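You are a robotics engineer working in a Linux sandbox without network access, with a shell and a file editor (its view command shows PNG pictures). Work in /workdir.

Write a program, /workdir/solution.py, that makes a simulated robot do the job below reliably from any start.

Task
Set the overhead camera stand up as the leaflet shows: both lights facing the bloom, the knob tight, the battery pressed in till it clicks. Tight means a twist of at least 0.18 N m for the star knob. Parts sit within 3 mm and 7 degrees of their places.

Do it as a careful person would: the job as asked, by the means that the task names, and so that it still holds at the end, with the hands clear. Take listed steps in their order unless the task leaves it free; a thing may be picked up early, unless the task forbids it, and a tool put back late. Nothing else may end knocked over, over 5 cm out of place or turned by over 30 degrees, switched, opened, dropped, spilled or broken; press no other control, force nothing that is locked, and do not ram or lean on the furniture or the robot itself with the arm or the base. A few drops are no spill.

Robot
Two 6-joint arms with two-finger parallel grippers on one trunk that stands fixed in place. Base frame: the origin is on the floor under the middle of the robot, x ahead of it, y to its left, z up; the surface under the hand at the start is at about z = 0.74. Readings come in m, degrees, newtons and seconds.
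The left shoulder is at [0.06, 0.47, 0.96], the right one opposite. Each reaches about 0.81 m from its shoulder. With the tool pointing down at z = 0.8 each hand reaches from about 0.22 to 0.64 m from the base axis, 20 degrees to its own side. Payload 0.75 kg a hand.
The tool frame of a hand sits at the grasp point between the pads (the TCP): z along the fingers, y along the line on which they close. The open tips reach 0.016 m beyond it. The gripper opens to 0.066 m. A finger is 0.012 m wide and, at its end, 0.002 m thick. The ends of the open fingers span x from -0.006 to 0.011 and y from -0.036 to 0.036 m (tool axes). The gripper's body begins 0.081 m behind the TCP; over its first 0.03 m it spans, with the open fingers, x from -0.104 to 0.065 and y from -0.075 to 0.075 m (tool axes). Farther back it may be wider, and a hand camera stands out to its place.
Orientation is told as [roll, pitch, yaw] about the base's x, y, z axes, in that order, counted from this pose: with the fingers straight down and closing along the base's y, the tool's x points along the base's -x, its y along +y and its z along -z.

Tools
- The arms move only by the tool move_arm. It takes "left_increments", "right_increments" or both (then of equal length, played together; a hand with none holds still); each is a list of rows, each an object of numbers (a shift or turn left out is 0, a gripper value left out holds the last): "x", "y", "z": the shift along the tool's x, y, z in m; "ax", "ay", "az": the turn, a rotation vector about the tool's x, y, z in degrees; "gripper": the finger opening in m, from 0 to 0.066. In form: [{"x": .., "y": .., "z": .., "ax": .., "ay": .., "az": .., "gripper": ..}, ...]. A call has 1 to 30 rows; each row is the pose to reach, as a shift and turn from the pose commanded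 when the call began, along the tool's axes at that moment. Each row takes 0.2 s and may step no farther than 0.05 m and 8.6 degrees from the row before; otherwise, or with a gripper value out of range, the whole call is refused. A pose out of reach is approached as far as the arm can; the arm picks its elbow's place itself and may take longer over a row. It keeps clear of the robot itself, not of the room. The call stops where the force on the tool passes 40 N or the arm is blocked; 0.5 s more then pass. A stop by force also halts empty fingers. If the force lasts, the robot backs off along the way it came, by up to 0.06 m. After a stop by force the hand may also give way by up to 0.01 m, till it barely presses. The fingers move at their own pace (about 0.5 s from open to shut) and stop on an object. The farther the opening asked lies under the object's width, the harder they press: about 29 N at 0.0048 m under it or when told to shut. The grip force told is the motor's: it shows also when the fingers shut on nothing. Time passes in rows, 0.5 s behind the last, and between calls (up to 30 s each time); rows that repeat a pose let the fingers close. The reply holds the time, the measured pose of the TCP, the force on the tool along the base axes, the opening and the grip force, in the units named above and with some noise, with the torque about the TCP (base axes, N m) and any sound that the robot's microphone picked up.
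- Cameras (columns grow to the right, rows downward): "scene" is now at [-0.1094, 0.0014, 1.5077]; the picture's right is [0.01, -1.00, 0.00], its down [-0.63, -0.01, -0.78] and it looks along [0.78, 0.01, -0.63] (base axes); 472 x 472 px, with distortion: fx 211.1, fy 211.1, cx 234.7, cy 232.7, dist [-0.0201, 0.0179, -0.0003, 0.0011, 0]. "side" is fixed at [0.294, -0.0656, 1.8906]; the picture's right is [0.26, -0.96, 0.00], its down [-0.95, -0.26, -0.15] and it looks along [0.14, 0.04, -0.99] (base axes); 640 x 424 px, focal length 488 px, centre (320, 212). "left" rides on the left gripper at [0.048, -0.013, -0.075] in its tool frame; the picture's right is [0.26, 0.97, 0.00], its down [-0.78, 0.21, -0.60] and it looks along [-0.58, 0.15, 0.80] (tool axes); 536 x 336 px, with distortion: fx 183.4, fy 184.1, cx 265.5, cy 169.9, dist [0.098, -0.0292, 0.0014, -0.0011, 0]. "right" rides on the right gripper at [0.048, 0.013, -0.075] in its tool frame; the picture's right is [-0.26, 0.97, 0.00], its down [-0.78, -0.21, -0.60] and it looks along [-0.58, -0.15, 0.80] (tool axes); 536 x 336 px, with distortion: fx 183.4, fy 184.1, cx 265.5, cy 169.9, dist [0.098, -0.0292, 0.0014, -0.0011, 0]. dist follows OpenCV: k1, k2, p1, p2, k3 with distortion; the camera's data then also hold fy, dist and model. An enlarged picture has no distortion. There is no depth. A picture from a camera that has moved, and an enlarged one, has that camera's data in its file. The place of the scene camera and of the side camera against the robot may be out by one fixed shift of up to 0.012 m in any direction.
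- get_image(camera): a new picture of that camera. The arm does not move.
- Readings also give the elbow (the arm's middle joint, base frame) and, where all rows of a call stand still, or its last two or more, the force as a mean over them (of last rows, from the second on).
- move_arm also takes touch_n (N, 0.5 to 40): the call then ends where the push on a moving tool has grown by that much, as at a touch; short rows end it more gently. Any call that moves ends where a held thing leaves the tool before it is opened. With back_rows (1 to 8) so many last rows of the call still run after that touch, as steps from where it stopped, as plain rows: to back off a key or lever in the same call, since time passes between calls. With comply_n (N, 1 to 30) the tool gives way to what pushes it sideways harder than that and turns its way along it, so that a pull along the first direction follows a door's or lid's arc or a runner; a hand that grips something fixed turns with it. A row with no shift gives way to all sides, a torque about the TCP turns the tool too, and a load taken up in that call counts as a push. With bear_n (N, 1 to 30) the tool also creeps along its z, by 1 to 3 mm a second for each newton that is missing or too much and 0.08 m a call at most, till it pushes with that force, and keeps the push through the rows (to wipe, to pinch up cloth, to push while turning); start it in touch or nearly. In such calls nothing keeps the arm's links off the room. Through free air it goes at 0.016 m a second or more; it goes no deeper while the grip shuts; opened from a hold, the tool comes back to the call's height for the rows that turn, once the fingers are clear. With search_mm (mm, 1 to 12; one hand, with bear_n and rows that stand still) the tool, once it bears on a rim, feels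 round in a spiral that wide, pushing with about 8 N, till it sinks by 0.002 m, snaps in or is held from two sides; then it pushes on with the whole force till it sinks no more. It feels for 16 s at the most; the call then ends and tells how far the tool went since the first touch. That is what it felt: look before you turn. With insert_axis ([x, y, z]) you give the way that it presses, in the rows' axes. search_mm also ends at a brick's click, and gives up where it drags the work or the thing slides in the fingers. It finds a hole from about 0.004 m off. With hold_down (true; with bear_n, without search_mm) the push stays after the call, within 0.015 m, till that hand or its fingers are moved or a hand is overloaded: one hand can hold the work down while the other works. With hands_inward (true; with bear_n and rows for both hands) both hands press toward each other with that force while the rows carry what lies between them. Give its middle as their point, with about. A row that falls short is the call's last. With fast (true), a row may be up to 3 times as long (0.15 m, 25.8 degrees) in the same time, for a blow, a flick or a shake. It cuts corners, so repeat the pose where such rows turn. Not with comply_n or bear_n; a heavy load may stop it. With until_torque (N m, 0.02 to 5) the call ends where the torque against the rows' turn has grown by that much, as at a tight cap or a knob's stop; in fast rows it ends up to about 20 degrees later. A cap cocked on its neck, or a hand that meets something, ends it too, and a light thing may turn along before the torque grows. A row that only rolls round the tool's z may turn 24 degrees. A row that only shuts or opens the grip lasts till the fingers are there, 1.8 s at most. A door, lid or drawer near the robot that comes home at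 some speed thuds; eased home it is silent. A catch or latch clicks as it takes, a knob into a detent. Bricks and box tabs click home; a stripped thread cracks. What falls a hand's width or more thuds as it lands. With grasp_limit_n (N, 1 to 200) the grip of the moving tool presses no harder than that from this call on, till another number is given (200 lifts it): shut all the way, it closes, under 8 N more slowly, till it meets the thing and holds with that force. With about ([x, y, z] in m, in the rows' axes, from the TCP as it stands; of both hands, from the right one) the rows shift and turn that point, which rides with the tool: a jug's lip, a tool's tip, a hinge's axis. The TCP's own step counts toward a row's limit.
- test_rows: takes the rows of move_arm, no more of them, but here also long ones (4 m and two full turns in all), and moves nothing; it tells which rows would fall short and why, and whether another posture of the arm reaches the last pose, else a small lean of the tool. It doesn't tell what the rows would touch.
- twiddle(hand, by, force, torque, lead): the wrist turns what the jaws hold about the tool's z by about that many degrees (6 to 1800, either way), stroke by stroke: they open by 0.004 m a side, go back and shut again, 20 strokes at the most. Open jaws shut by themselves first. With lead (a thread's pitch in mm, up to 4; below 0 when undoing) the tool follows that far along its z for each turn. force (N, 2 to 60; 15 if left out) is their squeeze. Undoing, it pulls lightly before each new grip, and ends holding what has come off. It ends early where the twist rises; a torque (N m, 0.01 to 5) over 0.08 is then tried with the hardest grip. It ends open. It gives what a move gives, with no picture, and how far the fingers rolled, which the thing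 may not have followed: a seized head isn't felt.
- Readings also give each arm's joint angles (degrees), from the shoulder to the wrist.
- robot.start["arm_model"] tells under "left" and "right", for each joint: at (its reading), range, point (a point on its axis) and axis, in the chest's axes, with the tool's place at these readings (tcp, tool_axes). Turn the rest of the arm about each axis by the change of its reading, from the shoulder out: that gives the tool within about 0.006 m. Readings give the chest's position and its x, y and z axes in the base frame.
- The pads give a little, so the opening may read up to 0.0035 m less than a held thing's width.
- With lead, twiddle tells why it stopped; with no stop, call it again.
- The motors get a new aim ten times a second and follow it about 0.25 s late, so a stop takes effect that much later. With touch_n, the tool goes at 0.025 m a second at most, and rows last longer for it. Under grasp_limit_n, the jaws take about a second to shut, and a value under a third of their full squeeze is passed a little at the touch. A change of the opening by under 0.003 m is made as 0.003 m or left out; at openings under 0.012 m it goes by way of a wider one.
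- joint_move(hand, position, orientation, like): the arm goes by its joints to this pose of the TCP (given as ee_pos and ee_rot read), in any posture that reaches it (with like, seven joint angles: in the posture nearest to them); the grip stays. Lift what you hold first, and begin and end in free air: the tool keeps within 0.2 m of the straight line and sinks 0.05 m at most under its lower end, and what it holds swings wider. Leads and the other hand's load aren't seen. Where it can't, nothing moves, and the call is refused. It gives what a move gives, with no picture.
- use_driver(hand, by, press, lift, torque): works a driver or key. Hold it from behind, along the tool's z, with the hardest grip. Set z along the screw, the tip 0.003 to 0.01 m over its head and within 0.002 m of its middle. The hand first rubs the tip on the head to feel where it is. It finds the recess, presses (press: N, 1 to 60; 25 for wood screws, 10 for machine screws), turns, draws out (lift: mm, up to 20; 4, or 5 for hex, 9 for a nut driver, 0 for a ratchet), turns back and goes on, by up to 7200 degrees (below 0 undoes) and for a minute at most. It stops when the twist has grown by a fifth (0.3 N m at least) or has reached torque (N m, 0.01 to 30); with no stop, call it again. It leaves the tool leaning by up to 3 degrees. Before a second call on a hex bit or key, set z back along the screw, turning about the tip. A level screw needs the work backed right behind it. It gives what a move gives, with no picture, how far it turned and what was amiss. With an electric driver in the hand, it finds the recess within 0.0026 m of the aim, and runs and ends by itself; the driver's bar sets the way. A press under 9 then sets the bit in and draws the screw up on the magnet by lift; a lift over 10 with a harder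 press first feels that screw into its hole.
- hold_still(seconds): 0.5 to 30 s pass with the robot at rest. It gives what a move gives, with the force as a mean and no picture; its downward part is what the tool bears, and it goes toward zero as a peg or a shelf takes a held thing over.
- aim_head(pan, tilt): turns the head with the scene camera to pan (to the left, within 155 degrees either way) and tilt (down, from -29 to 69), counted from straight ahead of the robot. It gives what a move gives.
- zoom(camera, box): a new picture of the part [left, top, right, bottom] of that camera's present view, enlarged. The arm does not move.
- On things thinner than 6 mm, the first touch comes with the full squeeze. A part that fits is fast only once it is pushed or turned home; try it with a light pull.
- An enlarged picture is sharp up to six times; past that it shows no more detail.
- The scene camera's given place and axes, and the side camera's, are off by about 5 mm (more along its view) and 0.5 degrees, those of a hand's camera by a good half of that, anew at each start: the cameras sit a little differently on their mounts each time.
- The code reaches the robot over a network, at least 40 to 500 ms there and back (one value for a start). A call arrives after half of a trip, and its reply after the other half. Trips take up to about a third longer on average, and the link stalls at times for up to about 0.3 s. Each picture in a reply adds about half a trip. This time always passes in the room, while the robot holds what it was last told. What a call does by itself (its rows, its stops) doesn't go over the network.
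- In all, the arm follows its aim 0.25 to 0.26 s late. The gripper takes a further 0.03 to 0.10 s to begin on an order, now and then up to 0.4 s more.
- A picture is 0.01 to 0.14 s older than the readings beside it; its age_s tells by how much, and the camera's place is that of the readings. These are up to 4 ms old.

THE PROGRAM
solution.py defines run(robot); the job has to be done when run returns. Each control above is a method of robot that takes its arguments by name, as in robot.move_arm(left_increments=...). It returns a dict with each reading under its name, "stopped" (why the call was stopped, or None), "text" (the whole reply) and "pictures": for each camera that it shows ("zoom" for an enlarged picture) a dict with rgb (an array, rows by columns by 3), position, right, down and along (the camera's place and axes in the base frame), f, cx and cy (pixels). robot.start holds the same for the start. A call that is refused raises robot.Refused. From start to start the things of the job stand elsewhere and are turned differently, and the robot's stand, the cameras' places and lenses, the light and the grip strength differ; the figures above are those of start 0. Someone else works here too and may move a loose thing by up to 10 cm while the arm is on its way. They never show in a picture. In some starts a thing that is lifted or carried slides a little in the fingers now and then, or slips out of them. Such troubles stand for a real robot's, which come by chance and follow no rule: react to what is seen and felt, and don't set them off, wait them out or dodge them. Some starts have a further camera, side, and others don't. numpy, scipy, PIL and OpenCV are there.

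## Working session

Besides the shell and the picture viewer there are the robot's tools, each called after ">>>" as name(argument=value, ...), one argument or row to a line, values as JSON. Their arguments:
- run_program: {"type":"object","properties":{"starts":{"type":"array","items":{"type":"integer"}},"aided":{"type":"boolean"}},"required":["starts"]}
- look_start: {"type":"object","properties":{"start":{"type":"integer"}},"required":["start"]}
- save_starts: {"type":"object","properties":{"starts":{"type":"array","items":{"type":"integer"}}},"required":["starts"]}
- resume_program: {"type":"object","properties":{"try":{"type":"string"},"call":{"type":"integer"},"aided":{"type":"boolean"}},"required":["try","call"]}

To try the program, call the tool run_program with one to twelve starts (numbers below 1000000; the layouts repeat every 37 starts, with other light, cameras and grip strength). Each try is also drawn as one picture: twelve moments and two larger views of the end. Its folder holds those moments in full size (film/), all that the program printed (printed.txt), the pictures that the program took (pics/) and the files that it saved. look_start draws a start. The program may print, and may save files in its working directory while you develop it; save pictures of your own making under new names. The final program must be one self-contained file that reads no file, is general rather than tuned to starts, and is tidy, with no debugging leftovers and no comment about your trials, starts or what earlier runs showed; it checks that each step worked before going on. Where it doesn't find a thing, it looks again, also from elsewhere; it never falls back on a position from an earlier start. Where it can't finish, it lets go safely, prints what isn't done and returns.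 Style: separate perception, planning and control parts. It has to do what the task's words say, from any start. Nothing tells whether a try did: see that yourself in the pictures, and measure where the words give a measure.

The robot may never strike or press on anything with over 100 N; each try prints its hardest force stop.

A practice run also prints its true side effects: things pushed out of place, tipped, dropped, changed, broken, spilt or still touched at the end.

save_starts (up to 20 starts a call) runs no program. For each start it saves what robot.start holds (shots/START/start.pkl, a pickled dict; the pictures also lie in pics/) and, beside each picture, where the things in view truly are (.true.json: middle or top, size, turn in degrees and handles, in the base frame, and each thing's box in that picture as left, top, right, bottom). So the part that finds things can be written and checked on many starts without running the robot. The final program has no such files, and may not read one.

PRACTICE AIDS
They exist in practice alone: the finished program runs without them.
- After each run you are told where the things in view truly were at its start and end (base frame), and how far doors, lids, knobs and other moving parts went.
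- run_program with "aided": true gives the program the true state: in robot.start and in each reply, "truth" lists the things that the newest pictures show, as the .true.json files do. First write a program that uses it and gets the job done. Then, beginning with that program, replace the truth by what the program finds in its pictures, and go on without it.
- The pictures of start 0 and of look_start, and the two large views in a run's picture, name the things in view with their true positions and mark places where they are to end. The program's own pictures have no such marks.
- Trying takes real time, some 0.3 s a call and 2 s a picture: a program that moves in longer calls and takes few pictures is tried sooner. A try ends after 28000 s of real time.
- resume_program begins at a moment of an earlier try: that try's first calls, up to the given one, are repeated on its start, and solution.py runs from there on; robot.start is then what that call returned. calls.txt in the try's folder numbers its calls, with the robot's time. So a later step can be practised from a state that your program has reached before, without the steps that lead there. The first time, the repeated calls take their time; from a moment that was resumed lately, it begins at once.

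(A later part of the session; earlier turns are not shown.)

```bash
cd /workdir && sed -n 2345,2372p solution.py; echo ......; sed -n 2560,3001p solution.py
```

```text
        """Finds how the part sits in the fingers, and says whether it shows."""
        part = arm.load
        views = [self.look(camera, part.middle, 2 * part.shape.radius + 0.03, camera != arm.hand) for camera in (arm.hand, 'scene')]
        return self.refit(views, {part: self.in_hand(arm)}, (14, 7, 3, 1.5))

    def joint_views(self, step, part, cameras, own=None, span=0.1):
        """Views of where a part meets what it goes on. They are all brought into line with that of the own camera."""
        centre = (step.mouth + 2 * apply(part.pose, np.array(part.kind.foot)) + part.middle) / 4
        return [self.look(camera, centre, span, camera != own) for camera in cameras]

    def follow_rocking(self, thing, views):
        """Finds from a thing on the column, or from the column itself, which way that leans in its socket."""
        base, column = self.bench['base'], self.bench['column']
        socket, axes = apply(base.pose, SOCKET), base.pose[:3, :3]
        entry, fits = guess(thing, 0.6 * MM, 1.5 * DEG, socket), []
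        for lean in np.array([0 * EX, EX, -EX, EY, -EY]) * 2 * DEG:
            start = frame(rot(axes @ lean), socket) @ moved(thing.pose, -socket)
            fits += fit_edges(views, [replace(entry, pose=start)], self.bench.bodies([thing]), (6, 3, 1.5))
            if fits[0].support > 0.88:
                break
        best = max(fits, key=lambda fit: fit.support - 0.03 * (fit is not fits[0]))
        self.bench.shift(column, best.pose @ inv(thing.pose) @ column.pose)

    def align_column(self):
        """Places the column by the loose boom, which shows far better: it runs from its socket through the boom's hole."""
        column, boom = self.bench['column'], self.bench['boom']
        hole = apply(boom.pose, BOOM_HOLE)
        axes = swing(column.pose[:3, 2], unit(hole - apply(self.bench['base'].pose, SOCKET))) @ column.pose[:3, :3]
......
        arm.straight(moved(move.end, 4 * MM * EZ) @ inv(arm.held), pace=5 * MM)
        arm.straight(moved(move.end, -1.5 * MM * EZ) @ inv(arm.held), pace=2 * MM, learn=False)
        self.let_go(arm, move.end_opening)
        part.pose = move.end

    def haul(self, part, arm, tool, opening, shift):
        """Pinches a part lightly however it lies, and takes it along just over the ground."""
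        self.approach(arm, part, inv(part.pose) @ tool, opening)
        arm.grip(0, 12)
        if arm.gap > 3 * MM:
            for pose in hauled(arm.pose, shift)[[0, -3, -1]]:
                arm.straight(pose, pace=4 * MM, learn=False)
            part.pose = moved(part.pose, shift)
        self.let_go(arm, opening)

    def shove(self, part, arm, tool, shift):
        """Lays the shut fingertips on a part and draws it along."""
        self.approach(arm, part, inv(part.pose) @ tool, 0)
        tool = moved(arm.pose, -3 * MM * EZ)
        for share in (0, 0.5, 1):
            arm.push(moved(tool, share * shift), FINGERTIP, -3 * EZ, stir=False)
        part.pose = moved(part.pose, shift)
        self.let_go(arm, 0)

    # ---- fitting

    def post_observer(self, arm, step, tool, sights):
        """Brings the other hand's camera to where it sees the joint from a new side; gives the cameras to use."""
        observer, kind = arm.partner, step.kind
        mouth = step.mouth + 3 * MM * EZ
        angles = arm.chain.solve_all(np.array([tool, backed(tool, APPROACH), moved(tool, kind.entry * EZ)]), 8 * DEG)
        keep_off = [body for q in angles if not np.isnan(q[0]) for body in arm.chain.bodies(q, OPEN)]
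        if kind.screwed:
            keep_off += [(hand_with(OPEN), tool @ frame(rz(turn))) for turn in np.arange(12) * np.pi / 6]
        last = sights[-1] if sights else arm.chain.camera(arm.q)[:3, 3] - mouth

        def taste(angles, ways):
            alike = np.abs(unit(ways * (1, 1, 0)) @ unit(last * (1, 1, 0)))
            alike = 6 * ramp(alike, 0.5, 1) if sights else 1.2 * alike
            return 3 * np.abs(ways[:, 2] - 0.35) + alike + 0.7 * norm((angles - observer.q) * TRAVEL, axis=1)

        points = mouth + np.array([EX, EY, -EX, -EY, EZ]) * 6 * MM
        if not self.peer(observer, points, 0.16 if kind.screwed else 0.12, taste, keep_off, [arm.load]):
            self.park(observer)
            return [arm.hand, 'scene']
        sights.append(observer.chain.camera(observer.q)[:3, 3] - mouth)
        return [arm.hand, observer.hand, 'scene']

    def fit(self, step, move):
        """Lines the held part up over its place by sight, eases it in, pushes it home, lets go and sees that it is there."""
        arm, part, kind, sights, cameras = move.arm, move.arm.load, step.kind, [], []
        down, loose, arm.clicked = -step.target[:3, 2], part.shape.ragged, False

        def tool(height, aside=np.zeros(3)):
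            return moved(kind.like(step.target, move.end), height * step.target[:3, 2] + aside) @ inv(arm.held)

        def foot():
            return apply(arm.held, np.array(kind.foot))

        def look(span=0.1):
            return self.eyes.joint_views(step, part, cameras, arm.hand, span)

        def look_anew():
            cameras[:] = self.post_observer(arm, step, tool(0), sights)
            return look()

        def measure(views, first=False):
            if not self.eyes.measure_joint(step, part, views, first):
                raise Setback(f'the {part.name} or its place does not show')

        self.go(arm, tool(kind.entry + LIFT))
        measure(look_anew() + look(0.24)[:-1] + (look_anew()[1:] if loose else []), first=True)
        for attempt in range(10):
            arm.straight(tool(kind.entry + 6 * MM), pace=5 * MM, learn=attempt == 0)
            measure(look() + look_anew()[1:] if loose else look_anew() if attempt % 3 == 2 else look())
            aside = step.target[:3, :3] @ rz(2.4 * attempt)[:, 0] * 0.35 * MM * np.sqrt(max(attempt - 2, 0))
            for _ in range(3):
                arm.settle(tool(kind.entry + 6 * MM, aside), foot(), 1.5 * MM, 3)
                if arm.thread(foot(), step.mouth + aside) < 1.3 * MM or step.entered(part.pose):
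                    break
                arm.straight(tool(kind.entry + 7 * MM, aside), pace=3 * MM, learn=False)
            if loose:
                arm.straight(tool(kind.entry - 3 * MM, aside), pace=1 * MM, learn=False)
            arm.push(tool(kind.entry - 4 * MM, aside), foot(), kind.push * down, stir=not loose)
            measure(look())
            if step.entered(part.pose):
                break
            arm.relax()
            arm.retreat(-down * max(kind.entry + 5 * MM - step.miss(part.pose)[2], 0))
        else:
            raise Setback(f'the {part.name} does not go in')
        part.pose = moved(part.pose, -step.target[:3, :2] @ step.miss(part.pose)[:2])
        arm.carry(part)
        step.assign(part)
        try:
            self.push_home(arm, step, tool(0), foot())
        finally:
            self.let_go(arm, move.end_opening)
            part.pose = kind.like(part.pose, step.target)
        if kind.clicks and arm.clicked:
            part.pose, step.done = step.target, True
        elif not self.seated(step, look()):
            raise Setback(f'the {part.name} is not in its place')

    @staticmethod
    def push_home(arm, step, home, foot):
        """Pushes a held part that has entered as far as it goes. One that is screwed is also given its first turn."""
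        kind, down = step.kind, -step.target[:3, 2]
        height = 6 * MM * kind.screwed
        tool = moved(home, -height * down)
        arm.straight(moved(tool, 1 * MM * down), pace=2 * MM, learn=False)
        if kind.clicks:
            arm.push_till_click(tool, foot, down)
            return
        for share in (0.6, 1.2):
            if step.miss(step.part.pose)[2] > height + 0.5 * MM:
                arm.push(tool, foot, share * kind.push * down)
        if kind.screwed:
            arm.push(tool, foot, 3 * down, stir=False)
            arm.roll(160 * DEG - arm.q[5], 15 * DEG)

    def touch(self, step, mark):
        """Lays the shut fingertips on top of a fitted part, watching a mark on the way; gives the arm and its tool's pose."""
        up, top = step.target[:3, 2], apply(inv(mark.pose) @ step.target, step.kind.shape.high[2] * EZ)
        arm, tool = plan_touch(self.room, step.part, apply(mark.pose, top) + 10 * MM * up, -8 * MM * up)
        self.approach(arm, mark, inv(mark.pose) @ tool, 0)
        tool, arm.clicked = moved(arm.pose, apply(mark.pose, top) - apply(arm.pose, FINGERTIP)), False
        arm.straight(tool, pace=2 * MM, learn=False)
        return arm, tool

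    def press(self, step):
        """Presses a part that sits on its catch with the fingertips, till it clicks or is seen to be home."""
        part, down = step.part, -step.target[:3, 2]
        arm, tool = self.touch(step, step.parent)
        arm.push_till_click(tool, FINGERTIP, down)
        self.let_go(arm, 0)
        part.pose = step.target
        if not arm.clicked:
            part.pose = moved(part.pose, -3 * MM * down)
            if not (self.inspect(step) and step.miss(part.pose)[2] < 1.5 * MM):
                raise Setback(f'the {part.name} does not click home')

    def right_column(self):
        """The push on the battery leans the column over in its socket, and tightening the knob twists it. A light, slanting press
        on the counterweight stands it up straight again."""
        step = self.bench.step('counterweight')
        step.part.pose = step.target
        arm, tool = self.touch(step, step.part)
        arm.push(moved(tool, -5 * MM * EZ), FINGERTIP, -8 * EZ - 3 * step.target[:3, 0], stir=False)
        arm.relax()
        arm.straight(moved(arm.pose, 5 * MM * EZ), pace=0.3 * MM, learn=False)
        self.let_go(arm, 0)
        step.part.pose = step.target

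    def seated(self, step, views):
        return self.eyes.measure_joint(step, step.part, views) and step.seats(step.part.pose)

    def inspect(self, step):
        """Looks at a part on the stand from three sides, and says whether it is in its place."""
        views = [self.eyes.joint_views(step, step.part, [camera], span=0.13)[0] for camera in self.sides(step.part, 3, 0.45)]
        views[0].doubt = 0
        return self.seated(step, views)

    def screw(self, step):
        """Turns the knob down stroke by stroke, and then tightens it."""
        arm, knob, tip, opening = self.nearest_arm(step.part.middle), step.part, FINGERTIP * EZ, 0.052
        height = np.clip(step.miss(knob.pose)[2], 0, 7 * MM)

        def tool(above):
            """The tool on the knob's axis, rolled as it is now."""
            axes = swing(arm.pose[:3, 2], -step.target[:3, 2]) @ arm.pose[:3, :3]
            return frame(axes, apply(step.target, (above + 15 * MM) * EZ) - axes @ tip)

        self.park(arm.partner)
        arm.get_set(opening)
        self.go(arm, tool(height + 0.03))
        arm.roll(-60 * DEG * int((arm.q[5] + 170 * DEG) / (60 * DEG)), 23 * DEG)
        for _ in range(14):
            arm.straight(tool(height), pace=3 * MM)
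            arm.settle(tool(height), tip, 0.8 * MM, 3)
            arm.grip(0, 12)
            if arm.gap < 0.026:
                break
            stopped = arm.roll(min(300 * DEG, 150 * DEG - arm.q[5]), 15 * DEG, until_torque=0.12)
            if stopped and height < 2.5 * MM and self.tighten(arm):
                self.let_go(arm, opening)
                return
            height = max(height - 0.85 * MM, 0)
            arm.grip(opening)
            arm.roll(-60 * DEG * int((arm.q[5] + 170 * DEG) / (60 * DEG)), 23 * DEG)
        self.let_go(arm, opening)
        raise Setback('the knob does not get tight')

    @staticmethod
    def tighten(arm):
        arm.grip(0)
        for _ in range(14):
            arm.roll(1.5 * DEG, 0.6 * DEG)
            if abs(arm.torque @ arm.pose[:3, 2]) > 0.36:
                return True
        return False

    # ---- sliding the base

    def drag_base(self, arm, grip, goal):
        """Drags the base by a socket, pulling that upward to take some weight off the table."""
        base = self.bench['base']
        self.take_hold(arm, base, grip, grip.width + 16 * MM)
        tools = drag_path(base.pose, goal, grip, 22)[0]
        arm.straight(moved(tools[1], 18 * MM * EZ), pace=3 * MM, learn=False)
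        arm.trace(moved(tools[2:], 18 * MM * EZ), learn=False)
        arm.straight(goal @ grip.tool, pace=3 * MM, learn=False)
        self.bench.shift(base, goal)
        self.let_go(arm, grip.width + 22 * MM)


# ======================================================================================================================
# The job
# ======================================================================================================================

class Job:
    """Works through the leaflet. Whenever something goes wrong, it takes stock and tries again."""

    PATIENCE = 8

    def __init__(self, robot):
        self.worker = Worker(robot)
        self.arms, self.bench, self.room, self.eyes = self.worker.arms, self.worker.bench, self.worker.room, self.worker.eyes
        self.calibrated = False
        self.failed_grips = {part: [] for part in self.bench.parts}

    def run(self):
        """Does as much as can be done, clears the hands, and gives the steps that are left."""
        if self.persist(self.get_ready) and self.assemble():
            self.persist(self.worker.right_column)
            if self.persist(self.review):
                self.assemble()
        self.persist(self.finish)
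        return [step for step in self.bench.steps if not step.done]

    def assemble(self):
        return all(step.done or self.persist(self.do, step) for step in self.bench.steps)

    def persist(self, task, *arguments):
        for attempt in range(self.PATIENCE):
            try:
                if attempt:
                    self.empty_hands(insist=attempt % 3 == 0)
                    self.survey()
                task(*arguments)
                return True
            except (Setback, ValueError, LookupError, TypeError) as setback:
                print(f'Setback: {setback}.')
        return False

    def finish(self):
        self.empty_hands(insist=True)
        self.worker.park()

    # ---- knowing where things are

    def survey(self):
        """Finds the slabs and all loose parts with the head's camera, the arms being out of the way."""
        self.worker.park()
        for pan in (0, 20, -20, 0):
            self.eyes.aim_head(pan)
            view = self.eyes.overview()
            if find_slabs(view, self.bench):
                break
        if any(slab.pose is None for slab in self.bench.slabs.values()):
            raise Setback('the base or a board does not show')
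        find_table(view, self.bench)
        find_parts(view, self.bench, [part for part in self.bench.parts if not part.parent and not self.held(part)])

    def held(self, part):
        return any(arm.load is part for arm in self.arms.values())

    def hands_free(self):
        return not any(arm.load for arm in self.arms.values())

    def empty_hands(self, insist):
        """Draws the hands back and puts down what they hold. The part that is due is kept if it would not lie steadily."""
        for arm in self.arms.values():
            if arm.load and arm.gap < 3 * MM:
                arm.load.pose = None
                arm.carry(None)
            self.worker.withdraw(arm)
            if arm.load:
                self.eyes.measure_load(arm)
        due = next((step.name for step in self.bench.steps if not step.done), None)
        for arm in self.arms.values():
            if arm.load:
                find_slabs(self.eyes.overview(), self.bench)
                move = Transfer(self.room, arm.load).plan()
                if not move and (insist or arm.load.name != due):
                    move = Transfer(self.room, arm.load).plan([arm.load.pose[2, :3]])
                if move:
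                    self.worker.put_down(move)

    def get_ready(self):
        if not self.calibrated:
            self.survey()
            self.calibrated = self.worker.calibrate()
            if not self.calibrated:
                raise Setback('the cameras disagree')
            self.survey()
        self.position_base(0.8)

    def position_base(self, slack):
        """Slides the base to where the arms can work on it, taking loose parts out of its way first. It needs both hands free."""
        base = self.bench['base']
        for attempt in range(12):
            if awkwardness(base.pose[None], self.room)[0] < slack or not self.hands_free():
                return
            movable = [part for part in self.bench.loose() if self.bench.ground(part.middle, -0.02) < TABLE + BOARD_HEIGHT / 1.5]
            fixed = self.bench.things([base, *self.bench.riders(base), *movable])
            path = plan_slide(self.room, fixed, slack + 0.3 * attempt)
            if len(path) == 1:
                return
            swept = apply_all(path, base.shape.cloud[::4]).reshape(-1, 3)
            for part in movable:
                if plate_distance(path, footprints([part])).min() < 0.015:
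                    self.set_aside(part, swept)
            self.worker.drag_base(*plan_drag(self.room, path, fixed + movable))
            self.survey()

    def review(self):
        """Looks over the parts that nothing holds down. One that has left its place is to be fitted again."""
        self.worker.park()
        for step in self.bench.steps:
            if not (step.kind.screwed or step.kind.clicks or self.bench.riders(step.part)):
                last_known = step.part.pose
                if not self.worker.seated(step, self.eyes.joint_views(step, step.part, ['scene'], span=0.15)):
                    step.part.pose = last_known
                    step.done = self.worker.inspect(step)

    # ---- moving parts about

    def blockers(self, part, goal, keep_off):
        """The loose parts that have to go before a part can be moved, and the first carry if there are none."""
        blockers = self.bench.burdens(part)
        for height in (0, part.kind.entry + LIFT) if goal is not None else ():
            blockers += self.bench.neighbours(part, moved(goal, height * EZ), 10 * MM)
        if blockers:
            return blockers, None
        move = Transfer(self.room, part, goal, keep_off, shun=self.failed_grips[part]).plan()
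        if move:
            return [], move
        move = Transfer(self.room, part, goal, keep_off, ignore=self.bench.loose()).plan()
        if not move:
            return [], None
        hands = [(hand_with(opening), backed(pose @ move.grip.tool, distance)) for distance in (0, 0.02, APPROACH)
                 for pose, opening in ((move.start, move.opening), (move.end, move.end_opening))]
        return [other for other in self.bench.loose([part]) if clearance(hands, [(other.shape, other.pose)]) < 3 * MM], None

    def take(self, part, goal, keep_off, waiting):
        """Picks a part up, after setting aside what is in its way or drawing the part itself nearer or into the open."""
        for _ in range(4):
            self.worker.examine(part)
            blockers, move = self.blockers(part, goal, keep_off)
            if move:
                try:
                    return self.worker.pick(part, move)
                except Setback:
                    self.failed_grips[part].append((move.arm.hand, move.start @ move.grip.tool))
                    raise
            blockers = [other for other in blockers if other not in waiting]
            if blockers:
                berth = apply(part.pose, part.shape.middle + directions(200) * (part.shape.radius + 0.03))
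                self.set_aside(blockers[0], np.vstack([keep_off, berth]), (*waiting, part))
            elif haul := plan_haul(self.room, part):
                self.worker.haul(part, *haul)
            else:
                self.worker.shove(part, *plan_shove(self.room, part))
        raise Setback(f'there is no way to grip the {part.name}')

    def carry(self, part, goal=None, keep_off=NOWHERE, waiting=()):
        """Picks a part up and gives the carry that is to follow."""
        if not self.held(part):
            self.take(part, goal, keep_off, waiting)
        move = Transfer(self.room, part, goal, keep_off).plan() or Transfer(self.room, part).plan()
        if move is None:
            raise Setback(f'there is no room to put the {part.name} down')
        return move

    def set_aside(self, part, keep_off=NOWHERE, waiting=()):
        self.worker.put_down(self.carry(part, None, keep_off, waiting))

    # ---- the leaflet's steps

    def spare(self, step):
        return [part for part in self.bench.parts if part.name == step.name and not part.parent]

    def seek_in_place(self, step):
        """A part that went missing as it was being fitted may have fallen into its place. If so, it counts as fitted."""
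        part = next((part for part in self.spare(step) if part.pose is None or part.mirages), None)
        if part:
            last_known, part.pose = part.pose, moved(step.target, step.kind.proud / 2 * EZ)
            step.assign(part)
            if not self.worker.inspect(step):
                step.assign(None)
                part.pose, step.begun = last_known, False

    def choose(self, step):
        """The part to use for a step."""
        spare = self.spare(step)
        if all(part.pose is None for part in spare):
            self.worker.hunt(spare[0])
        return max((part for part in spare if part.pose is not None), key=lambda part: (self.held(part), part.pose[2, 2]))

    def do(self, step):
        if step.part and not self.worker.inspect(step):
            if self.bench.riders(step.part):
                raise Setback(f'the {step.name} is not in its place')
            step.assign(None)
        if step.begun and not step.part and self.hands_free():
            self.seek_in_place(step)
        if not step.part:
            self.position_base(12)
            part = self.choose(step)
            for _ in range(5):
                move = self.carry(part, step.target)
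                if move.last and part.kind.same(move.end, step.target, 1 * MM, 1 * DEG):
                    break
                self.worker.put_down(move)
            else:
                raise Setback(f'the {part.name} cannot be turned the right way')
            step.begun = True
            self.worker.fit(step, move)
        if step.kind.screwed:
            self.worker.screw(step)
            boom = self.bench.step('boom')
            self.bench.shift(boom.part, boom.target)
            step.part.pose = step.target
        if step.kind.clicks and not step.done:
            self.worker.press(step)
        step.done = True


def run(robot):
    left = Job(robot).run()
    print('Not done: ' + ', '.join(step.name for step in left) + '.' if left else 'The stand is set up.')
```

```bash
cd /workdir && cp -r src dev/src_v6 && cat src/i_eyes.py && sed -n 1,140p src/j_skills.py
```

```text
# ======================================================================================================================
# Perception: taking pictures, and keeping the bench up to date with them
# ======================================================================================================================

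class Eyes:
    """The head's camera and the two on the hands."""

    ZOOM = 6

    def __init__(self, robot, arms, bench):
        self.robot, self.arms, self.bench = robot, arms, bench
        self.lenses = {hand: View.of(robot.start['pictures'][hand]) for hand in HANDS}
        self.scene_error = np.zeros(6)

    def aim_head(self, pan=0):
        self.robot.aim_head(pan=pan, tilt=50)
        self.lenses['scene'] = View.of(self.robot.get_image(camera='scene')['pictures']['scene'])

    def _lens(self, camera):
        lens, arm = copy.copy(self.lenses[camera]), self.arms.get(camera)
        lens.pose = arm.chain.camera(arm.q) if arm else nudged(lens.pose, self.scene_error)
        return lens

    def _zoom(self, camera, centre, factor):
        half = self.lenses[camera].size / factor / 2
        centre = np.clip(centre, half, self.lenses[camera].size - half)
        view = View.of(self.robot.zoom(camera=camera, box=np.r_[centre - half, centre + half].tolist())['pictures']['zoom'])
        view.pose = self._lens(camera).pose
        return self._with_arms(view, camera)

    def _with_arms(self, view, camera):
        bodies = []
        for hand, arm in self.arms.items():
            own = [(hand_with(arm.gap, fingers_only=True), arm.pose)]
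            bodies += own if hand == camera else arm.chain.bodies(arm.q, arm.gap) + [arm.chain.upper_arm(arm.q)]
        view.blockers = [(shape, inv(view.pose) @ pose) for shape, pose in bodies]
        return view

    def look(self, camera, point, span, doubt=1.0):
        """An enlarged view that shows about span metres around a point."""
        lens = self._lens(camera)
        factor = lens.size.min() * max(lens.local(point)[2], 0.02) ** 2 / norm(point - lens.eye) / lens.f / span
        view = self._zoom(camera, lens.project(point), np.clip(factor, 1.2, self.ZOOM))
        view.doubt = doubt
        return view

    def overview(self):
        """The whole table, put together from enlarged tiles."""
        lens = self._lens('scene')
        pixels = lens.project(np.array([[x, y, z] for x, z in ((0.18, TABLE), (0.78, TABLE), (0.66, 0.95)) for y in (-0.72, 0.66)]))
        tile = lens.size[0] / self.ZOOM
        spans = zip(np.maximum(pixels.min(0), 0) + tile / 2, np.minimum(pixels.max(0), lens.size) - tile / 2)
        centres = itertools.product(*(np.linspace(low, high, int((high - low) / (tile - 7)) + 2) for low, high in spans))
        return self._with_arms(mosaic([self._zoom('scene', np.array(centre), self.ZOOM) for centre in centres]), 'scene')

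    def sight_slab(self, calibration, camera, slab):
        """Measures a slab's pose as one camera sees it, for the calibration."""
        view = self.look(camera, slab.middle, 0.3 if camera in HANDS else 0.34, doubt=0)
        trials = [(trial, fit_edges([trial], [guess(slab, 15 * MM, 4 * DEG)], self.bench.bodies([slab]), widths)[0])
                  for trial in (view, caught(view, slab.shape, slab.pose)) for widths in ((7, 4, 2.5, 1.5), (3, 2, 1.5))]
        view, fit = max(trials, key=lambda trial: trial[1].support * trial[1].count)
        if fit.support > 0.5 and fit.count > 80:
            calibration.add(camera, self.arms[camera].q if camera in HANDS else self.lenses[camera].pose, slab.name, view, fit)
            self.scene_error = calibration.scene_error

    def refit(self, views, guesses, widths, focus=None):
        """Fits things, given with their guesses, to the views and notes their poses. If the first of them fits badly, it is
        sought nearby by its colours, and lower down, where it may have slid. Says whether they show."""
        (thing, first), *rest = guesses.items()
        covers, others = [(entry.shape, entry.pose) for _, entry in rest], self.bench.bodies(guesses)
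        evidence = Evidence(views[:2], thing, thing.middle, self.bench, covers=covers)

        def fitted(pose):
            fits = fit_edges(views, [replace(first, pose=pose), *(entry for _, entry in rest)], others, widths, focus)
            return evidence.merit(fits[0]), fits

        merit, fits = fitted(first.pose)
        if merit < 0.2 or fits[0].support < 0.6:
            poses = climb(lambda poses: (poses, evidence.scores(poses, 2)), np.tile(first.pose, (4, 1, 1)), thing.shape.middle,
                          (6 * MM,) * 3, (0.15,) * 3, 12, 16, 0.15)[0]
            held = any(arm.load is thing for arm in self.arms.values())
            slide = max(held * 0.6 * np.ptp(apply(first.pose, thing.shape.skin)[:, 2]), 20 * MM)
            poses = [*poses, *(moved(first.pose, -drop * EZ) for drop in np.arange(6 * MM, slide, 6 * MM))]
            better, other_fits = max(map(fitted, poses), key=lambda outcome: outcome[0])
            if better > merit + 0.15:
                merit, fits = better, other_fits
        if thing.shape.ragged:
            merit, fits = fitted(find_stalk(views, fits[0].pose, covers + others))
        sparse_but_sure = fits[0].count >= 30 and fits[0].support + evidence.scores(fits[0].pose[None])[0] > 0.55
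        supports = [fits[0].support + 0.1 * (merit > 0.4)] + [fit.support for fit in fits[1:]]
        if merit < 0.05 and not sparse_but_sure or min(supports) < 0.45:
            return False
        for thing, fit in reversed(list(zip(guesses, fits))):
            self.bench.shift(thing, fit.pose)
        for arm in self.arms.values():
            arm.carry(arm.load)
        return True

    def watch(self, arm, thing):
        """Corrects a thing's pose by one hand's camera alone, and says whether it still shows about where it was."""
        view, before = self.look(arm.hand, thing.middle, 2 * thing.shape.radius + 0.03, doubt=0), thing.pose
        shown = self.refit([view], {thing: guess(thing, 2 * MM, 2 * DEG)}, (12, 6, 3, 1.5))
        return shown and thing.kind.same(before, thing.pose, 8 * MM, (30 if thing.shape.ragged else 8) * DEG)

    def in_hand(self, arm, doubt=1.0):
        """A guess for the part in the fingers, which mostly slides along them and pivots between them."""
        shift, turn = ((2, 1, 2), (5, 5, 5)) if arm.load.shape.ragged else np.array([(2, 0.5, 2), (1.5, 5, 1.5)]) * doubt
        return guess(arm.load, np.array(shift) * MM, np.array(turn) * DEG, apply(arm.pose, FINGERTIP), arm.pose[:3, :3])

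    def measure_load(self, arm):
        """Finds how the part sits in the fingers, and says whether it shows."""
        part = arm.load
        views = [self.look(camera, part.middle, 2 * part.shape.radius + 0.03, camera != arm.hand) for camera in (arm.hand, 'scene')]
        return self.refit(views, {part: self.in_hand(arm)}, (14, 7, 3, 1.5))

    def joint_views(self, step, part, cameras, own=None, span=0.1):
        """Views of where a part meets what it goes on. They are all brought into line with that of the own camera."""
        centre = (step.mouth + 2 * apply(part.pose, np.array(part.kind.foot)) + part.middle) / 4
        return [self.look(camera, centre, span, camera != own) for camera in cameras]

    def follow_rocking(self, thing, views):
        """Finds from a thing on the column, or from the column itself, which way that leans in its socket."""
        base, column = self.bench['base'], self.bench['column']
        socket, axes = apply(base.pose, SOCKET), base.pose[:3, :3]
        entry, fits = guess(thing, 0.6 * MM, 1.5 * DEG, socket), []
        for lean in np.array([0 * EX, EX, -EX, EY, -EY]) * 2 * DEG:
            start = frame(rot(axes @ lean), socket) @ moved(thing.pose, -socket)
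            fits += fit_edges(views, [replace(entry, pose=start)], self.bench.bodies([thing]), (6, 3, 1.5))
            if fits[0].support > 0.88:
                break
        best = max(fits, key=lambda fit: fit.support - 0.03 * (fit is not fits[0]))
        self.bench.shift(column, best.pose @ inv(thing.pose) @ column.pose)

    def align_column(self):
        """Places the column by the loose boom, which shows far better: it runs from its socket through the boom's hole."""
        column, boom = self.bench['column'], self.bench['boom']
        hole = apply(boom.pose, BOOM_HOLE)
        axes = swing(column.pose[:3, 2], unit(hole - apply(self.bench['base'].pose, SOCKET))) @ column.pose[:3, :3]
        height = TENON + 24 * MM * angle(boom.pose[:3, 2], axes[:, 2])      # a boom that sags rides up on the column's shoulder
        column.pose = frame(axes, hole - height * axes[:, 2])

    def measure_joint(self, step, part, views, first=False):
        """Finds how a part, held or let go, stands to what it goes on; says whether both show."""
        column, mark = self.bench['column'], self.bench['boom'] if step.kind.screwed else step.parent
        if mark in [column, *self.bench.riders(column)]:
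            self.follow_rocking(mark, views)
        holder = next((arm for arm in self.arms.values() if arm.load is part), None)
        tilt = 0.25 if mark.name == 'base' else 1.5
        guesses = {part: self.in_hand(holder, 1 if first else 0.6) if holder else guess(part, 3 * MM, 3 * DEG),
                   mark: guess(mark, (2 if first else 0.8) * MM, np.array([tilt, tilt, 1.5]) * DEG * (1 if first else 0.4), step.mouth)}
        shown = self.refit(views, guesses, (10, 5, 2.5, 1.5), step.mouth)
        if step.kind.screwed:
            self.align_column()
        return shown


# ======================================================================================================================
# Control: the things a pair of hands can do
# ======================================================================================================================

class Worker:
    """Looks, picks, puts down, fits, screws, presses and slides. A skill that goes wrong raises a Setback."""

    def __init__(self, robot):
        self.arms = {hand: Arm(robot, hand) for hand in HANDS}
        self.arms['left'].partner, self.arms['right'].partner = self.arms['right'], self.arms['left']
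        self.bench = Bench()
        self.room = Room(self.bench, self.arms)
        self.eyes = Eyes(robot, self.arms, self.bench)

    # ---- getting about and looking

    def go(self, arm, goal):
        """Takes an arm to joint angles, or its tool to a pose, by a free route."""
        q = goal if goal.ndim == 1 else arm.chain.solve(goal, 5 * DEG)
        if q is None:
            raise Setback(f'the {arm.hand} hand cannot reach its goal')
        route, partner = self.room.route(arm, q), arm.partner
        if route is None and not partner.load and (retreat := self.room.route(partner, partner.rest)) is not None:
            partner.glide(retreat)
            route = self.room.route(arm, q)
        if route is None:
            raise Setback(f'the {arm.hand} arm finds no free way')
        arm.glide(route, 0.7 if arm.load else 1)

    def peer(self, arm, *arguments, **options):
        """Takes a hand to a lookout, and says whether there was one."""
        route = self.room.lookout(arm, *arguments, **options)
        if route is not None:
            arm.glide(route)
        return route is not None

    def park(self, *arms):
        for arm in arms or sorted(self.arms.values(), key=lambda arm: -arm.pose[2, 3]):
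            if np.abs(arm.q - arm.rest).max() > 8 * DEG:
                self.go(arm, arm.rest)
            if not arm.load and arm.opening < OPEN:
                arm.grip(OPEN)

    def withdraw(self, arm):
        """Draws a hand that is close to anything straight back or, if it holds a part, straight up."""
        if clearance(arm.bodies(), self.room.obstacles(arm)) < 0.02:
            arm.relax()
            if not arm.load and 3 * MM < arm.gap > arm.opening + 1 * MM:
                arm.grip(arm.gap + 10 * MM)
            arm.retreat((arm.load.kind.entry + 15 * MM) * EZ if arm.load else -0.04 * arm.pose[:3, 2])

    def nearest_arm(self, point):
        return min(self.arms.values(), key=lambda arm: norm(point - arm.chain.shoulder))

    def calibrate(self):
        """Looks at the slabs from many sides, to learn where the hands and the cameras truly are; says if that worked."""
        calibration = Calibration({hand: arm.chain for hand, arm in self.arms.items()}, self.bench)
        for slab in self.bench.slabs.values():
            self.eyes.sight_slab(calibration, 'scene', slab)
        for arm in self.arms.values():
            board = min((self.bench[name] for name in BOARDS), key=lambda slab: norm(slab.middle - arm.chain.shoulder))
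            visited = [arm.q]

            def taste(angles, sights):
                novelty = np.min([norm((angles - q) * (1, 1, 1, 1, 1.5, 0.6), axis=1) for q in visited], axis=0)
                return 6 * ramp(sights[:, 2], 0.72, 0.4) - 1.5 * np.minimum(novelty, 1.6) + 0.6 * norm((angles - arm.q) * TRAVEL, axis=1)

            for i, slab in enumerate([self.bench['base']] * 3 + [board] * 6 + [self.bench['base']] * 4):
                if self.peer(arm, slab.middle[None], 0.26 if i < 4 else 0.22, taste, but=[slab]):
                    visited.append(arm.q)
                    self.eyes.sight_slab(calibration, arm.hand, slab)
            self.park(arm)
        return all(calibration.agreeing(hand) >= 8 for hand in HANDS)

    def sides(self, part, count, steepness):
        """Takes the nearer hand round a part, and at each stop gives the camera to use."""
        arm, sights = self.nearest_arm(part.middle), []
        self.park(arm.partner)

        def taste(angles, ways):
            alike = np.max([ways @ sight for sight in sights] or [0 * ways[:, 0]], axis=0)
            return 3 * np.abs(ways[:, 2] - steepness) + 4 * ramp(alike, 0.55, 1) + 1.5 * norm((angles - arm.q) * TRAVEL, axis=1)

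        for _ in range(count):
            arm.get_set(OPEN)
            close = self.peer(arm, apply(part.pose, part.shape.skin[::40]), 0.09 + 0.7 * part.shape.radius, taste, but=[part])
            if close:
                sights.append(unit(arm.chain.camera(arm.q)[:3, 3] - part.middle))
            yield arm.hand if close else 'scene'

    def examine(self, part):
        """Looks at a part and at the loose parts next to it from three sides, to find just how they lie."""
        near = [other for other in self.bench.neighbours(part, part.pose, Shape.NEAR) if not other.examined]
        views = {thing: [] for thing in [*near, part]}
        for camera in self.sides(part, 3, 0.75):
            for thing, seen in views.items():
                seen.append(self.eyes.look(camera, thing.middle, 2 * thing.shape.radius + 0.05, 0.4))
        for thing, seen in views.items():
            fit, merit = find_part(seen, thing, self.bench, thing.middle)
            if merit > 0.3 and norm(apply(fit.pose, thing.shape.middle) - thing.middle) < 0.035:
                thing.pose, thing.examined = fit.pose, True
            elif thing is part:
                part.mirages, part.pose = (*part.mirages, part.middle), None
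                raise Setback(f'the {part.name} is not where it was')

    def hunt(self, part):
        """Searches the table for a part with the hands' cameras, patch by patch."""
        for y, x in itertools.product((0, -0.25, -0.5, 0.25, 0.5), (0.36, 0.6)):
            point = np.array([x, y, TABLE])
            arm = self.nearest_arm(point)
            self.park(arm.partner)
            if self.peer(arm, point[None], 0.2, lambda angles, ways: -4 * ways[:, 2] + norm((angles - arm.q) * TRAVEL, axis=1)):
                fit, merit = find_part([self.eyes.look(arm.hand, point, 0.32)], part, self.bench, point, 0.22)
                if merit > 0.3:
                    part.pose = fit.pose
                    return
        raise Setback(f'the {part.name} is nowhere to be seen')

    # ---- picking and putting down

    def approach(self, arm, thing, tool, opening):
        """Brings the tool to a pose that is given in a thing's frame, watching the thing on the way."""
        self.park(arm.partner)
        arm.get_set(opening)
        self.go(arm, backed(thing.pose @ tool, APPROACH))
        for distance in (18 * MM, 0):
            if not self.eyes.watch(arm, thing):
                raise Setback(f'the {thing.name} is not where it was')
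            arm.straight(backed(thing.pose @ tool, distance), pace=8 * MM if distance else 4 * MM)

    def take_hold(self, arm, thing, grip, opening):
        self.approach(arm, thing, grip.tool, opening)
        arm.settle(thing.pose @ grip.tool, FINGERTIP, 1 * MM, 3)
        arm.grip(0, thing.kind.squeeze)
        if not 0.88 * grip.width - 2 * MM < arm.gap < grip.width + (6 if thing.shape.ragged else 2.5) * MM:
            self.let_go(arm, opening)
            raise Setback(f'the fingers did not close on the {thing.name} as they should')
```

```bash
cd /workdir && ls -t dev | head -40; cat dev/build.sh; cat dev/whole.py; cat dev/res391.py; grep -ln "right_column" dev/*.py | head
```

```text
src_v6
final_v6.py
res391.py
__pycache__
drops.py
trial.py
t_far3.py
src_v5
t_far_sum.py
t_far2.py
t_far.py
final_v5.py
land.py
slide3.py
slide2.py
slide.py
final_v4.py
lean2.py
ends.py
final_v3.py
lean.py
src_v2
final_v2.py
whole.py
zz.py
final_v1.py
unused.py
ins.sh
knob.sh
thr.sh
t_settle.py
off.py
build.sh
sum.sh
t_route.py
pic.py
lg.sh
show.py
ed.py
t_plan.py
#!/bin/bash
cd /workdir; cat src/[a-z]_*.py > solution.py; python3 -c "import solution" && wc -l solution.py
import sys; sys.path.insert(0,'/workdir/dev')
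import trial
from trial import *
RESUME='/workdir/runs/053_*/*.pkl'
STOP=None
trial.DUMP|=set()
class Stop(BaseException): pass
def run(robot):
    robot=Rec(robot)
    try: go(robot)
    except Stop: pass
    except Exception: L('** Error',traceback.format_exc(limit=-4))
def far(robot,path):
    arms=pickle.load(open(path,'rb'))[1]
    return sum(norm(np.delete(robot.start[f'{h}_joint angles'],2)*DEG*d['chain'].signs-d['q']) for h,d in arms.items())
def done(r,c,s,step):
    i=s.bench.steps.index(step); dump(s.worker,f's{i}')
    if i==STOP: raise Stop
def go(robot):
    if robot.start['t']>1:
        path=min(glob.glob(RESUME),key=lambda p:far(robot,p))
        w=restore(robot,path); L('resumed',path); trial.Worker=lambda r:w; j=Job(robot); j.calibrated=True
        if any(s.part for s in w.bench.steps): j.get_ready=lambda:None
    else: j=Job(robot)
    Job.PATIENCE=4
    hook(Job,'get_ready',None,lambda r,c,s:dump(s.worker,'base'))
    hook(Job,'do',None,done)
    L('** left:',[s.name for s in j.run()])
import sys,os; sys.path.insert(0,'/workdir/dev')
exec(open('/workdir/dev/whole.py').read())
def go(robot):
    w=restore(robot,'/workdir/runs/082_start391/s6.pkl')
    for a in w.arms.values(): a.opening=OPEN; a.grip_limit=200; a._read(robot.start)
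    for a in w.arms.values(): a.aim=a.q; a.sync()
    trial.Worker=lambda r:w; j=Job(robot); j.calibrated=True; j.get_ready=j.survey
    L('** left:',[s.name for s in j.run()])
dev/final_v3.py
dev/final_v4.py
dev/final_v5.py
dev/final_v6.py
dev/lean.py
dev/lean2.py
```

```bash
cd /workdir && cat src/h_control.py
```

```text
# ======================================================================================================================
# Control: moving the soft, sticky arms accurately
# ======================================================================================================================

ROW_SHIFT, ROW_TURN, ROWS = 0.045, 7.5 * DEG, 30
STIFFNESS = np.array([150, 280, 420, 50, 160, 10])    # of the joints, in N m a radian


class Arm:
    """Drives one arm along joint paths. Each joint trails its command by its friction; the commands allow for that."""

    def __init__(self, robot, hand):
        self.robot, self.hand, self.partner = robot, hand, None
        self.chain = Chain(robot.start, hand)
        self.load = self.held = None    # the part in the fingers, and its pose in the tool's frame
        self.opening, self.grip_limit = OPEN, 200
        self.trim, self.clicked = np.zeros((2, 6)), False
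        self._read(robot.start)
        self.aim = self.q
        self.sync()

    @property
    def pose(self):
        return self.chain.tool(self.q)

    @property
    def rest(self):
        """The joint angles at which the arm is out of everything's way."""
        return self.chain.solve(frame(DOWNWARD, [0.25, 1.12 * self.chain.shoulder[1], 1.15]))

    def bodies(self, q=None, gap=None):
        """The hand, the forearm and the load as (shape, pose) pairs, as they are now or at other joint angles."""
        bodies = self.chain.bodies(self.q if q is None else q, self.gap if gap is None else gap)
        return bodies + [(self.load.shape, bodies[0][1] @ self.held)] if self.load else bodies

    def carry(self, part):
        """Notes that a part, at the pose it has now, moves with the hand; None if nothing does."""
        self.load, self.held = part, part and inv(self.pose) @ part.pose

    def _note(self, reply):
        axes = Rotation.from_euler('xyz', reply[f'{self.hand}_ee_rot'], degrees=True).as_matrix() @ DOWNWARD
        angles = np.delete(reply[f'{self.hand}_joint angles'], 2) * DEG * self.chain.signs
        self.q = self.chain.sharpened(angles, frame(axes, reply[f'{self.hand}_ee_pos']))
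        self.gap, self.torque = reply[f'{self.hand}_finger_gap'], np.array(reply[f'{self.hand}_torque'])
        if self.load:
            self.load.pose = self.pose @ self.held

    def _read(self, reply):
        """Takes in a reply. It tells of the other arm as well, which creeps while it waits."""
        for arm in filter(None, (self, self.partner)):
            arm._note(reply)
        self.clicked |= any(line.startswith('heard') and ('snap' in line or 'click' in line) for line in reply['text'].splitlines())

    def _lags(self, q):
        """Where the joints come to rest against their commands after rising (row 0) and after falling (row 1)."""
        reach = norm((self.chain.links(q)[1] - self.chain.shoulder)[:2])
        return np.array([[-0.16, 1.43 * reach - 0.41, -0.05, -0.2, -0.18, -0.22],
                         [0.15, 4.96 * reach + 0.16, 0.77, 0.24, 0.24, 0.22]]) * DEG + self.trim

    def _call(self, steps, **options):
        """Makes one call with rows given as poses in the commanded tool frame; gives why it was stopped, if it was."""
        rows = [dict(zip(('x', 'y', 'z', 'ax', 'ay', 'az', 'gripper'), np.r_[step[:3, 3], rotvec(step) / DEG, self.opening].tolist()))
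                for step in steps]
        return self._move(rows, **options)

    def _move(self, rows, **options):
        try:
            reply = self.robot.move_arm(**{f'{self.hand}_increments': rows}, **options)
        except self.robot.Refused as refusal:
            self.sync()
            raise Setback(f'a move of the {self.hand} arm was refused') from refusal
        self._read(reply)
        if reply['stopped'] or 'out of reach' in reply['text']:
            self.aim = self.q
            self.sync()
        if reply['stopped'] and not options:
            raise Setback(f'the {self.hand} arm {reply["stopped"]}')
        return reply['stopped']

    def _send(self, aims, **options):
        """Sends joint commands as rows, with rows put in wherever a step would be too long; says if all were done."""
        commands, last = [], self.aim
        for aim in aims:
            step = offset(self.chain.told(last), self.chain.told(aim))
            pieces = int(max(norm(step[:3]) / ROW_SHIFT, norm(step[3:]) / ROW_TURN)) + 1
            commands += [last + (aim - last) * (i + 1) / pieces for i in range(pieces)]
            last = aim
        for first in range(0, len(commands), ROWS):
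            batch, back = commands[first:first + ROWS], inv(self.chain.told(self.aim))
            self.aim = batch[-1]
            if self._call([back @ self.chain.told(aim) for aim in batch], **options):
                return False
        return True

    def sync(self):
        """Gives the arm a known command, which holds it where it is without pressing on anything."""
        aim = self.q - self._lags(self.q).mean(0)
        pose = self.chain.told(aim)
        turns = Rotation.from_matrix(pose[:3, :3] @ DOWNWARD).as_euler('xyz', degrees=True)
        try:
            self._read(self.robot.joint_move(hand=self.hand, position=pose[:3, 3].tolist(), orientation=turns.tolist(),
                                             like=np.insert(aim * self.chain.signs / DEG, 2, 0).tolist()))
            self.aim = aim
        except self.robot.Refused:
            pass

    def relax(self):
        """Takes back whatever push the command holds."""
        self._send([self.q - self._lags(self.q).mean(0)] * 2)

    def follow(self, path, learn=True, **options):
        """Goes through the joint angles of the path, one row each, and says whether it got through unstopped."""
        aims, aim, last, before, sense = [], self.aim, self.q, self.q, np.zeros(6)
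        for q in path:
            moving = np.abs(q - last) > 0.03 * DEG
            sense = np.where(moving, np.sign(q - last), sense)
            aim = np.where(moving, q - np.where(sense > 0, *self._lags(q)), aim)
            last = np.where(moving, q, last)
            aims.append(aim)
        if not self._send(aims + aims[-1:], **options):
            return False
        if learn and np.abs(self.q - last).max() > 2.5 * DEG:
            self.sync()
            return True
        for j in np.flatnonzero(sense) if learn else ():
            stuck = abs(self.q[j] - before[j]) < 0.03 * DEG
            self.trim[int(sense[j] < 0), j] += np.clip((self.q[j] - last[j]) * (1 if stuck else 0.5), -0.3 * DEG, 0.3 * DEG)
        self.trim = np.clip(self.trim, -1.2 * DEG, 1.2 * DEG)
        return True

    def glide(self, corners, speed=1.0):
        """Moves along straight joint-space legs through the corners, easing in and out."""
        corners = np.array([self.q] + list(corners))
        fine = np.vstack([np.linspace(a, b, 12, endpoint=False) for a, b in zip(corners, corners[1:])] + [corners[-1:]])
        poses = [self.chain.told(q) for q in fine]
        steps = [offset(a, b) for a, b in zip(poses, poses[1:])]
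        costs = [max(norm(s[:3]) / 0.036, norm(s[3:]) / (6 * DEG), np.abs(dq).max() / (8 * DEG)) + 1e-6
                 for s, dq in zip(steps, np.diff(fine, axis=0))]
        along = np.r_[0, np.cumsum(costs)] / speed
        count = int(along[-1]) + 3
        weights = np.minimum(np.minimum(np.arange(1, count + 1), np.arange(count, 0, -1)), 3)
        marks = np.cumsum(weights) / weights.sum() * along[-1]
        self.follow(np.stack([np.interp(marks, along, fine[:, j]) for j in range(6)], 1))

    def trace(self, poses, **options):
        """Moves the tool through the poses, one row each."""
        path = self.chain.solve_all(np.array(poses), 8 * DEG)
        if not np.abs(np.diff(np.vstack([self.q, path]), axis=0)).max() < 25 * DEG:
            raise Setback(f'the {self.hand} hand cannot reach its goal')
        return self.follow(path, **options)

    def straight(self, pose, pace=0.01, **options):
        """Moves the tool to a pose along a straight line, by about pace a row."""
        step = offset(self.pose, pose)
        count = int(max(norm(step[:3]) / pace, norm(step[3:]) / (3 * DEG))) + 1
        return self.trace([nudged(self.pose, step * (i + 1) / count) for i in range(count)], **options)

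    def retreat(self, shift):
        """Shifts the tool along a straight line, leaning it as little as the joints' ranges ask."""
        leans = np.vstack([0 * EZ, *(directions(20) * lean * DEG for lean in (4, 8, 14, 22))])
        goals = np.array([nudged(self.pose, np.r_[shift, lean]) for lean in leans])
        near = np.abs(self.chain.solve_all(goals, 4 * DEG) - self.q).max(1) < 40 * DEG
        self.straight(goals[near.argmax()], pace=6 * MM, learn=False)

    def settle(self, pose, point, within, tries=8):
        """Corrects the arm till a point that rides with the tool is at its place; its height matters less."""
        for _ in range(tries):
            error = (apply(pose, point) - apply(self.pose, point)) * (1, 1, 0.5)
            if norm(error) < within and norm(offset(self.pose, pose)[3:]) < 0.7 * DEG:
                break
            self.straight(pose, pace=3 * MM)

    def _arc(self, point, goal):
        """For a point that rides with the tool and is lowered by the shoulder alone: how far aside each joint takes it (a column
        each) and how far aside the goal lies (the last column), and the same downward, in radians of the shoulder."""
        J = self.chain.jacobian(self.q)
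        ways = np.c_[J[:3] + np.cross(J[3:].T, self.pose[:3, :3] @ point).T, goal - apply(self.pose, point)]
        down = ways[2] / ways[2, 1]
        return (ways - np.outer(ways[:, 1], down))[:2], down

    def thread(self, point, mouth):
        """Lowers a point that rides with the tool just past a mouth, and gives by how much it missed. Each joint that moves adds
        scatter, so two joints do the aiming, with a run-up from above, and then the shoulder alone does the lowering."""
        lags, bias = self._lags(self.q), np.zeros(6)
        aim = self.q - lags.mean(0)
        for tries_left in range(6, -1, -1):
            aside, down = self._arc(point, mouth)
            pair, turns = [3, 4] if abs(np.linalg.det(aside[:, 3:5])) > 0.008 else [0, 2], np.zeros(6)
            turns[pair] = np.linalg.solve(aside[:, pair], aside[:, 6])
            aim[3:5] = (self.q + turns - lags.mean(0))[3:5]
            if norm(aside[:, 6]) < 0.5 * MM or not tries_left:
                break
            turns *= np.abs(turns) * norm(aside[:, :6], axis=0) > 0.25 * MM
            if (height := down[6] - down[:6] @ turns) < 0.25 * DEG:
                turns[1] = height - 0.6 * DEG
            wanted, rising, used = self.q + turns, down[:6] > 0, turns != 0
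            aim = np.where(used, wanted - np.where(rising, *lags) - bias, aim)
            run_up = used * np.where(rising, 1, -1) * (lags[1] - lags[0] + 0.8 * DEG)
            self._send([aim - run_up] * 2 + [aim] * 2)
            bias += 0.35 * used * (self.q - wanted)
        aim[1] = self.q[1] - lags[0, 1]
        dip = self._arc(point, mouth - 2 * MM * EZ)[1][6] * np.eye(6)[1]
        self._send([aim + dip * share for share in (0, 0.25, 0.5, 0.75, 1, 1)])
        return norm(self._arc(point, mouth)[0][:, 6])

    def roll(self, turn, pace, **options):
        """Turns the tool about its own axis; gives why that was stopped, if it was."""
        count = int(abs(turn) / pace) + 1
        self.aim = self.aim + turn * np.eye(6)[5]
        return self._move([{'az': turn / DEG * (i + 1) / count} for i in range(count)], **options)

    def push(self, pose, point, force, stir=True):
        """Presses toward a pose with a force through a point that rides with the tool. Each joint is commanded as far beyond
        its place as its stiffness asks, so the tool does not tilt. The light joints may stir it round meanwhile."""
        q = self.chain.solve(pose, 8 * DEG)
        if q is None:
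            raise Setback(f'the {self.hand} hand cannot reach its goal')
        torques, lags = self.chain.jacobian(q).T @ np.r_[force, np.cross(pose[:3, :3] @ point, force)], self._lags(q)
        aim = q + torques / STIFFNESS - lags.mean(0) + np.diff(lags, axis=0)[0] / 2 * np.clip(torques / 0.5, -1, 1)
        swirl = [np.array([0.5 * np.cos(turn), 0, 0, 0.8 * np.cos(turn), 0.6 * np.sin(turn), 0]) * DEG * np.sin(turn / 6)
                 for turn in np.arange(1, 24 * stir) * np.pi / 4]
        self._send([self.aim + (aim - self.aim) * share for share in (0.25, 0.5, 0.75)] + [aim + step for step in swirl] + [aim] * 2)

    def push_till_click(self, pose, point, way):
        """Presses toward a pose, ever harder, till something clicks."""
        for force in range(6, 25, 3):
            if not self.clicked:
                self.push(pose, point, force * way, stir=force > 16)

    def get_set(self, opening):
        """Sets the opening that the empty fingers are to take on during the next move."""
        if self.load:
            raise Setback(f'the {self.hand} hand is not free')
        self.opening = opening

    def grip(self, opening, limit=200):
        """Opens or shuts the fingers, pressing with the limit at most."""
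        self.opening = float(np.clip(opening, 0, OPEN))
        options = {} if limit == self.grip_limit else {'grasp_limit_n': limit}
        self.grip_limit = limit
        self._send([self.aim] * (3 if limit == 200 else 8), **options)
```

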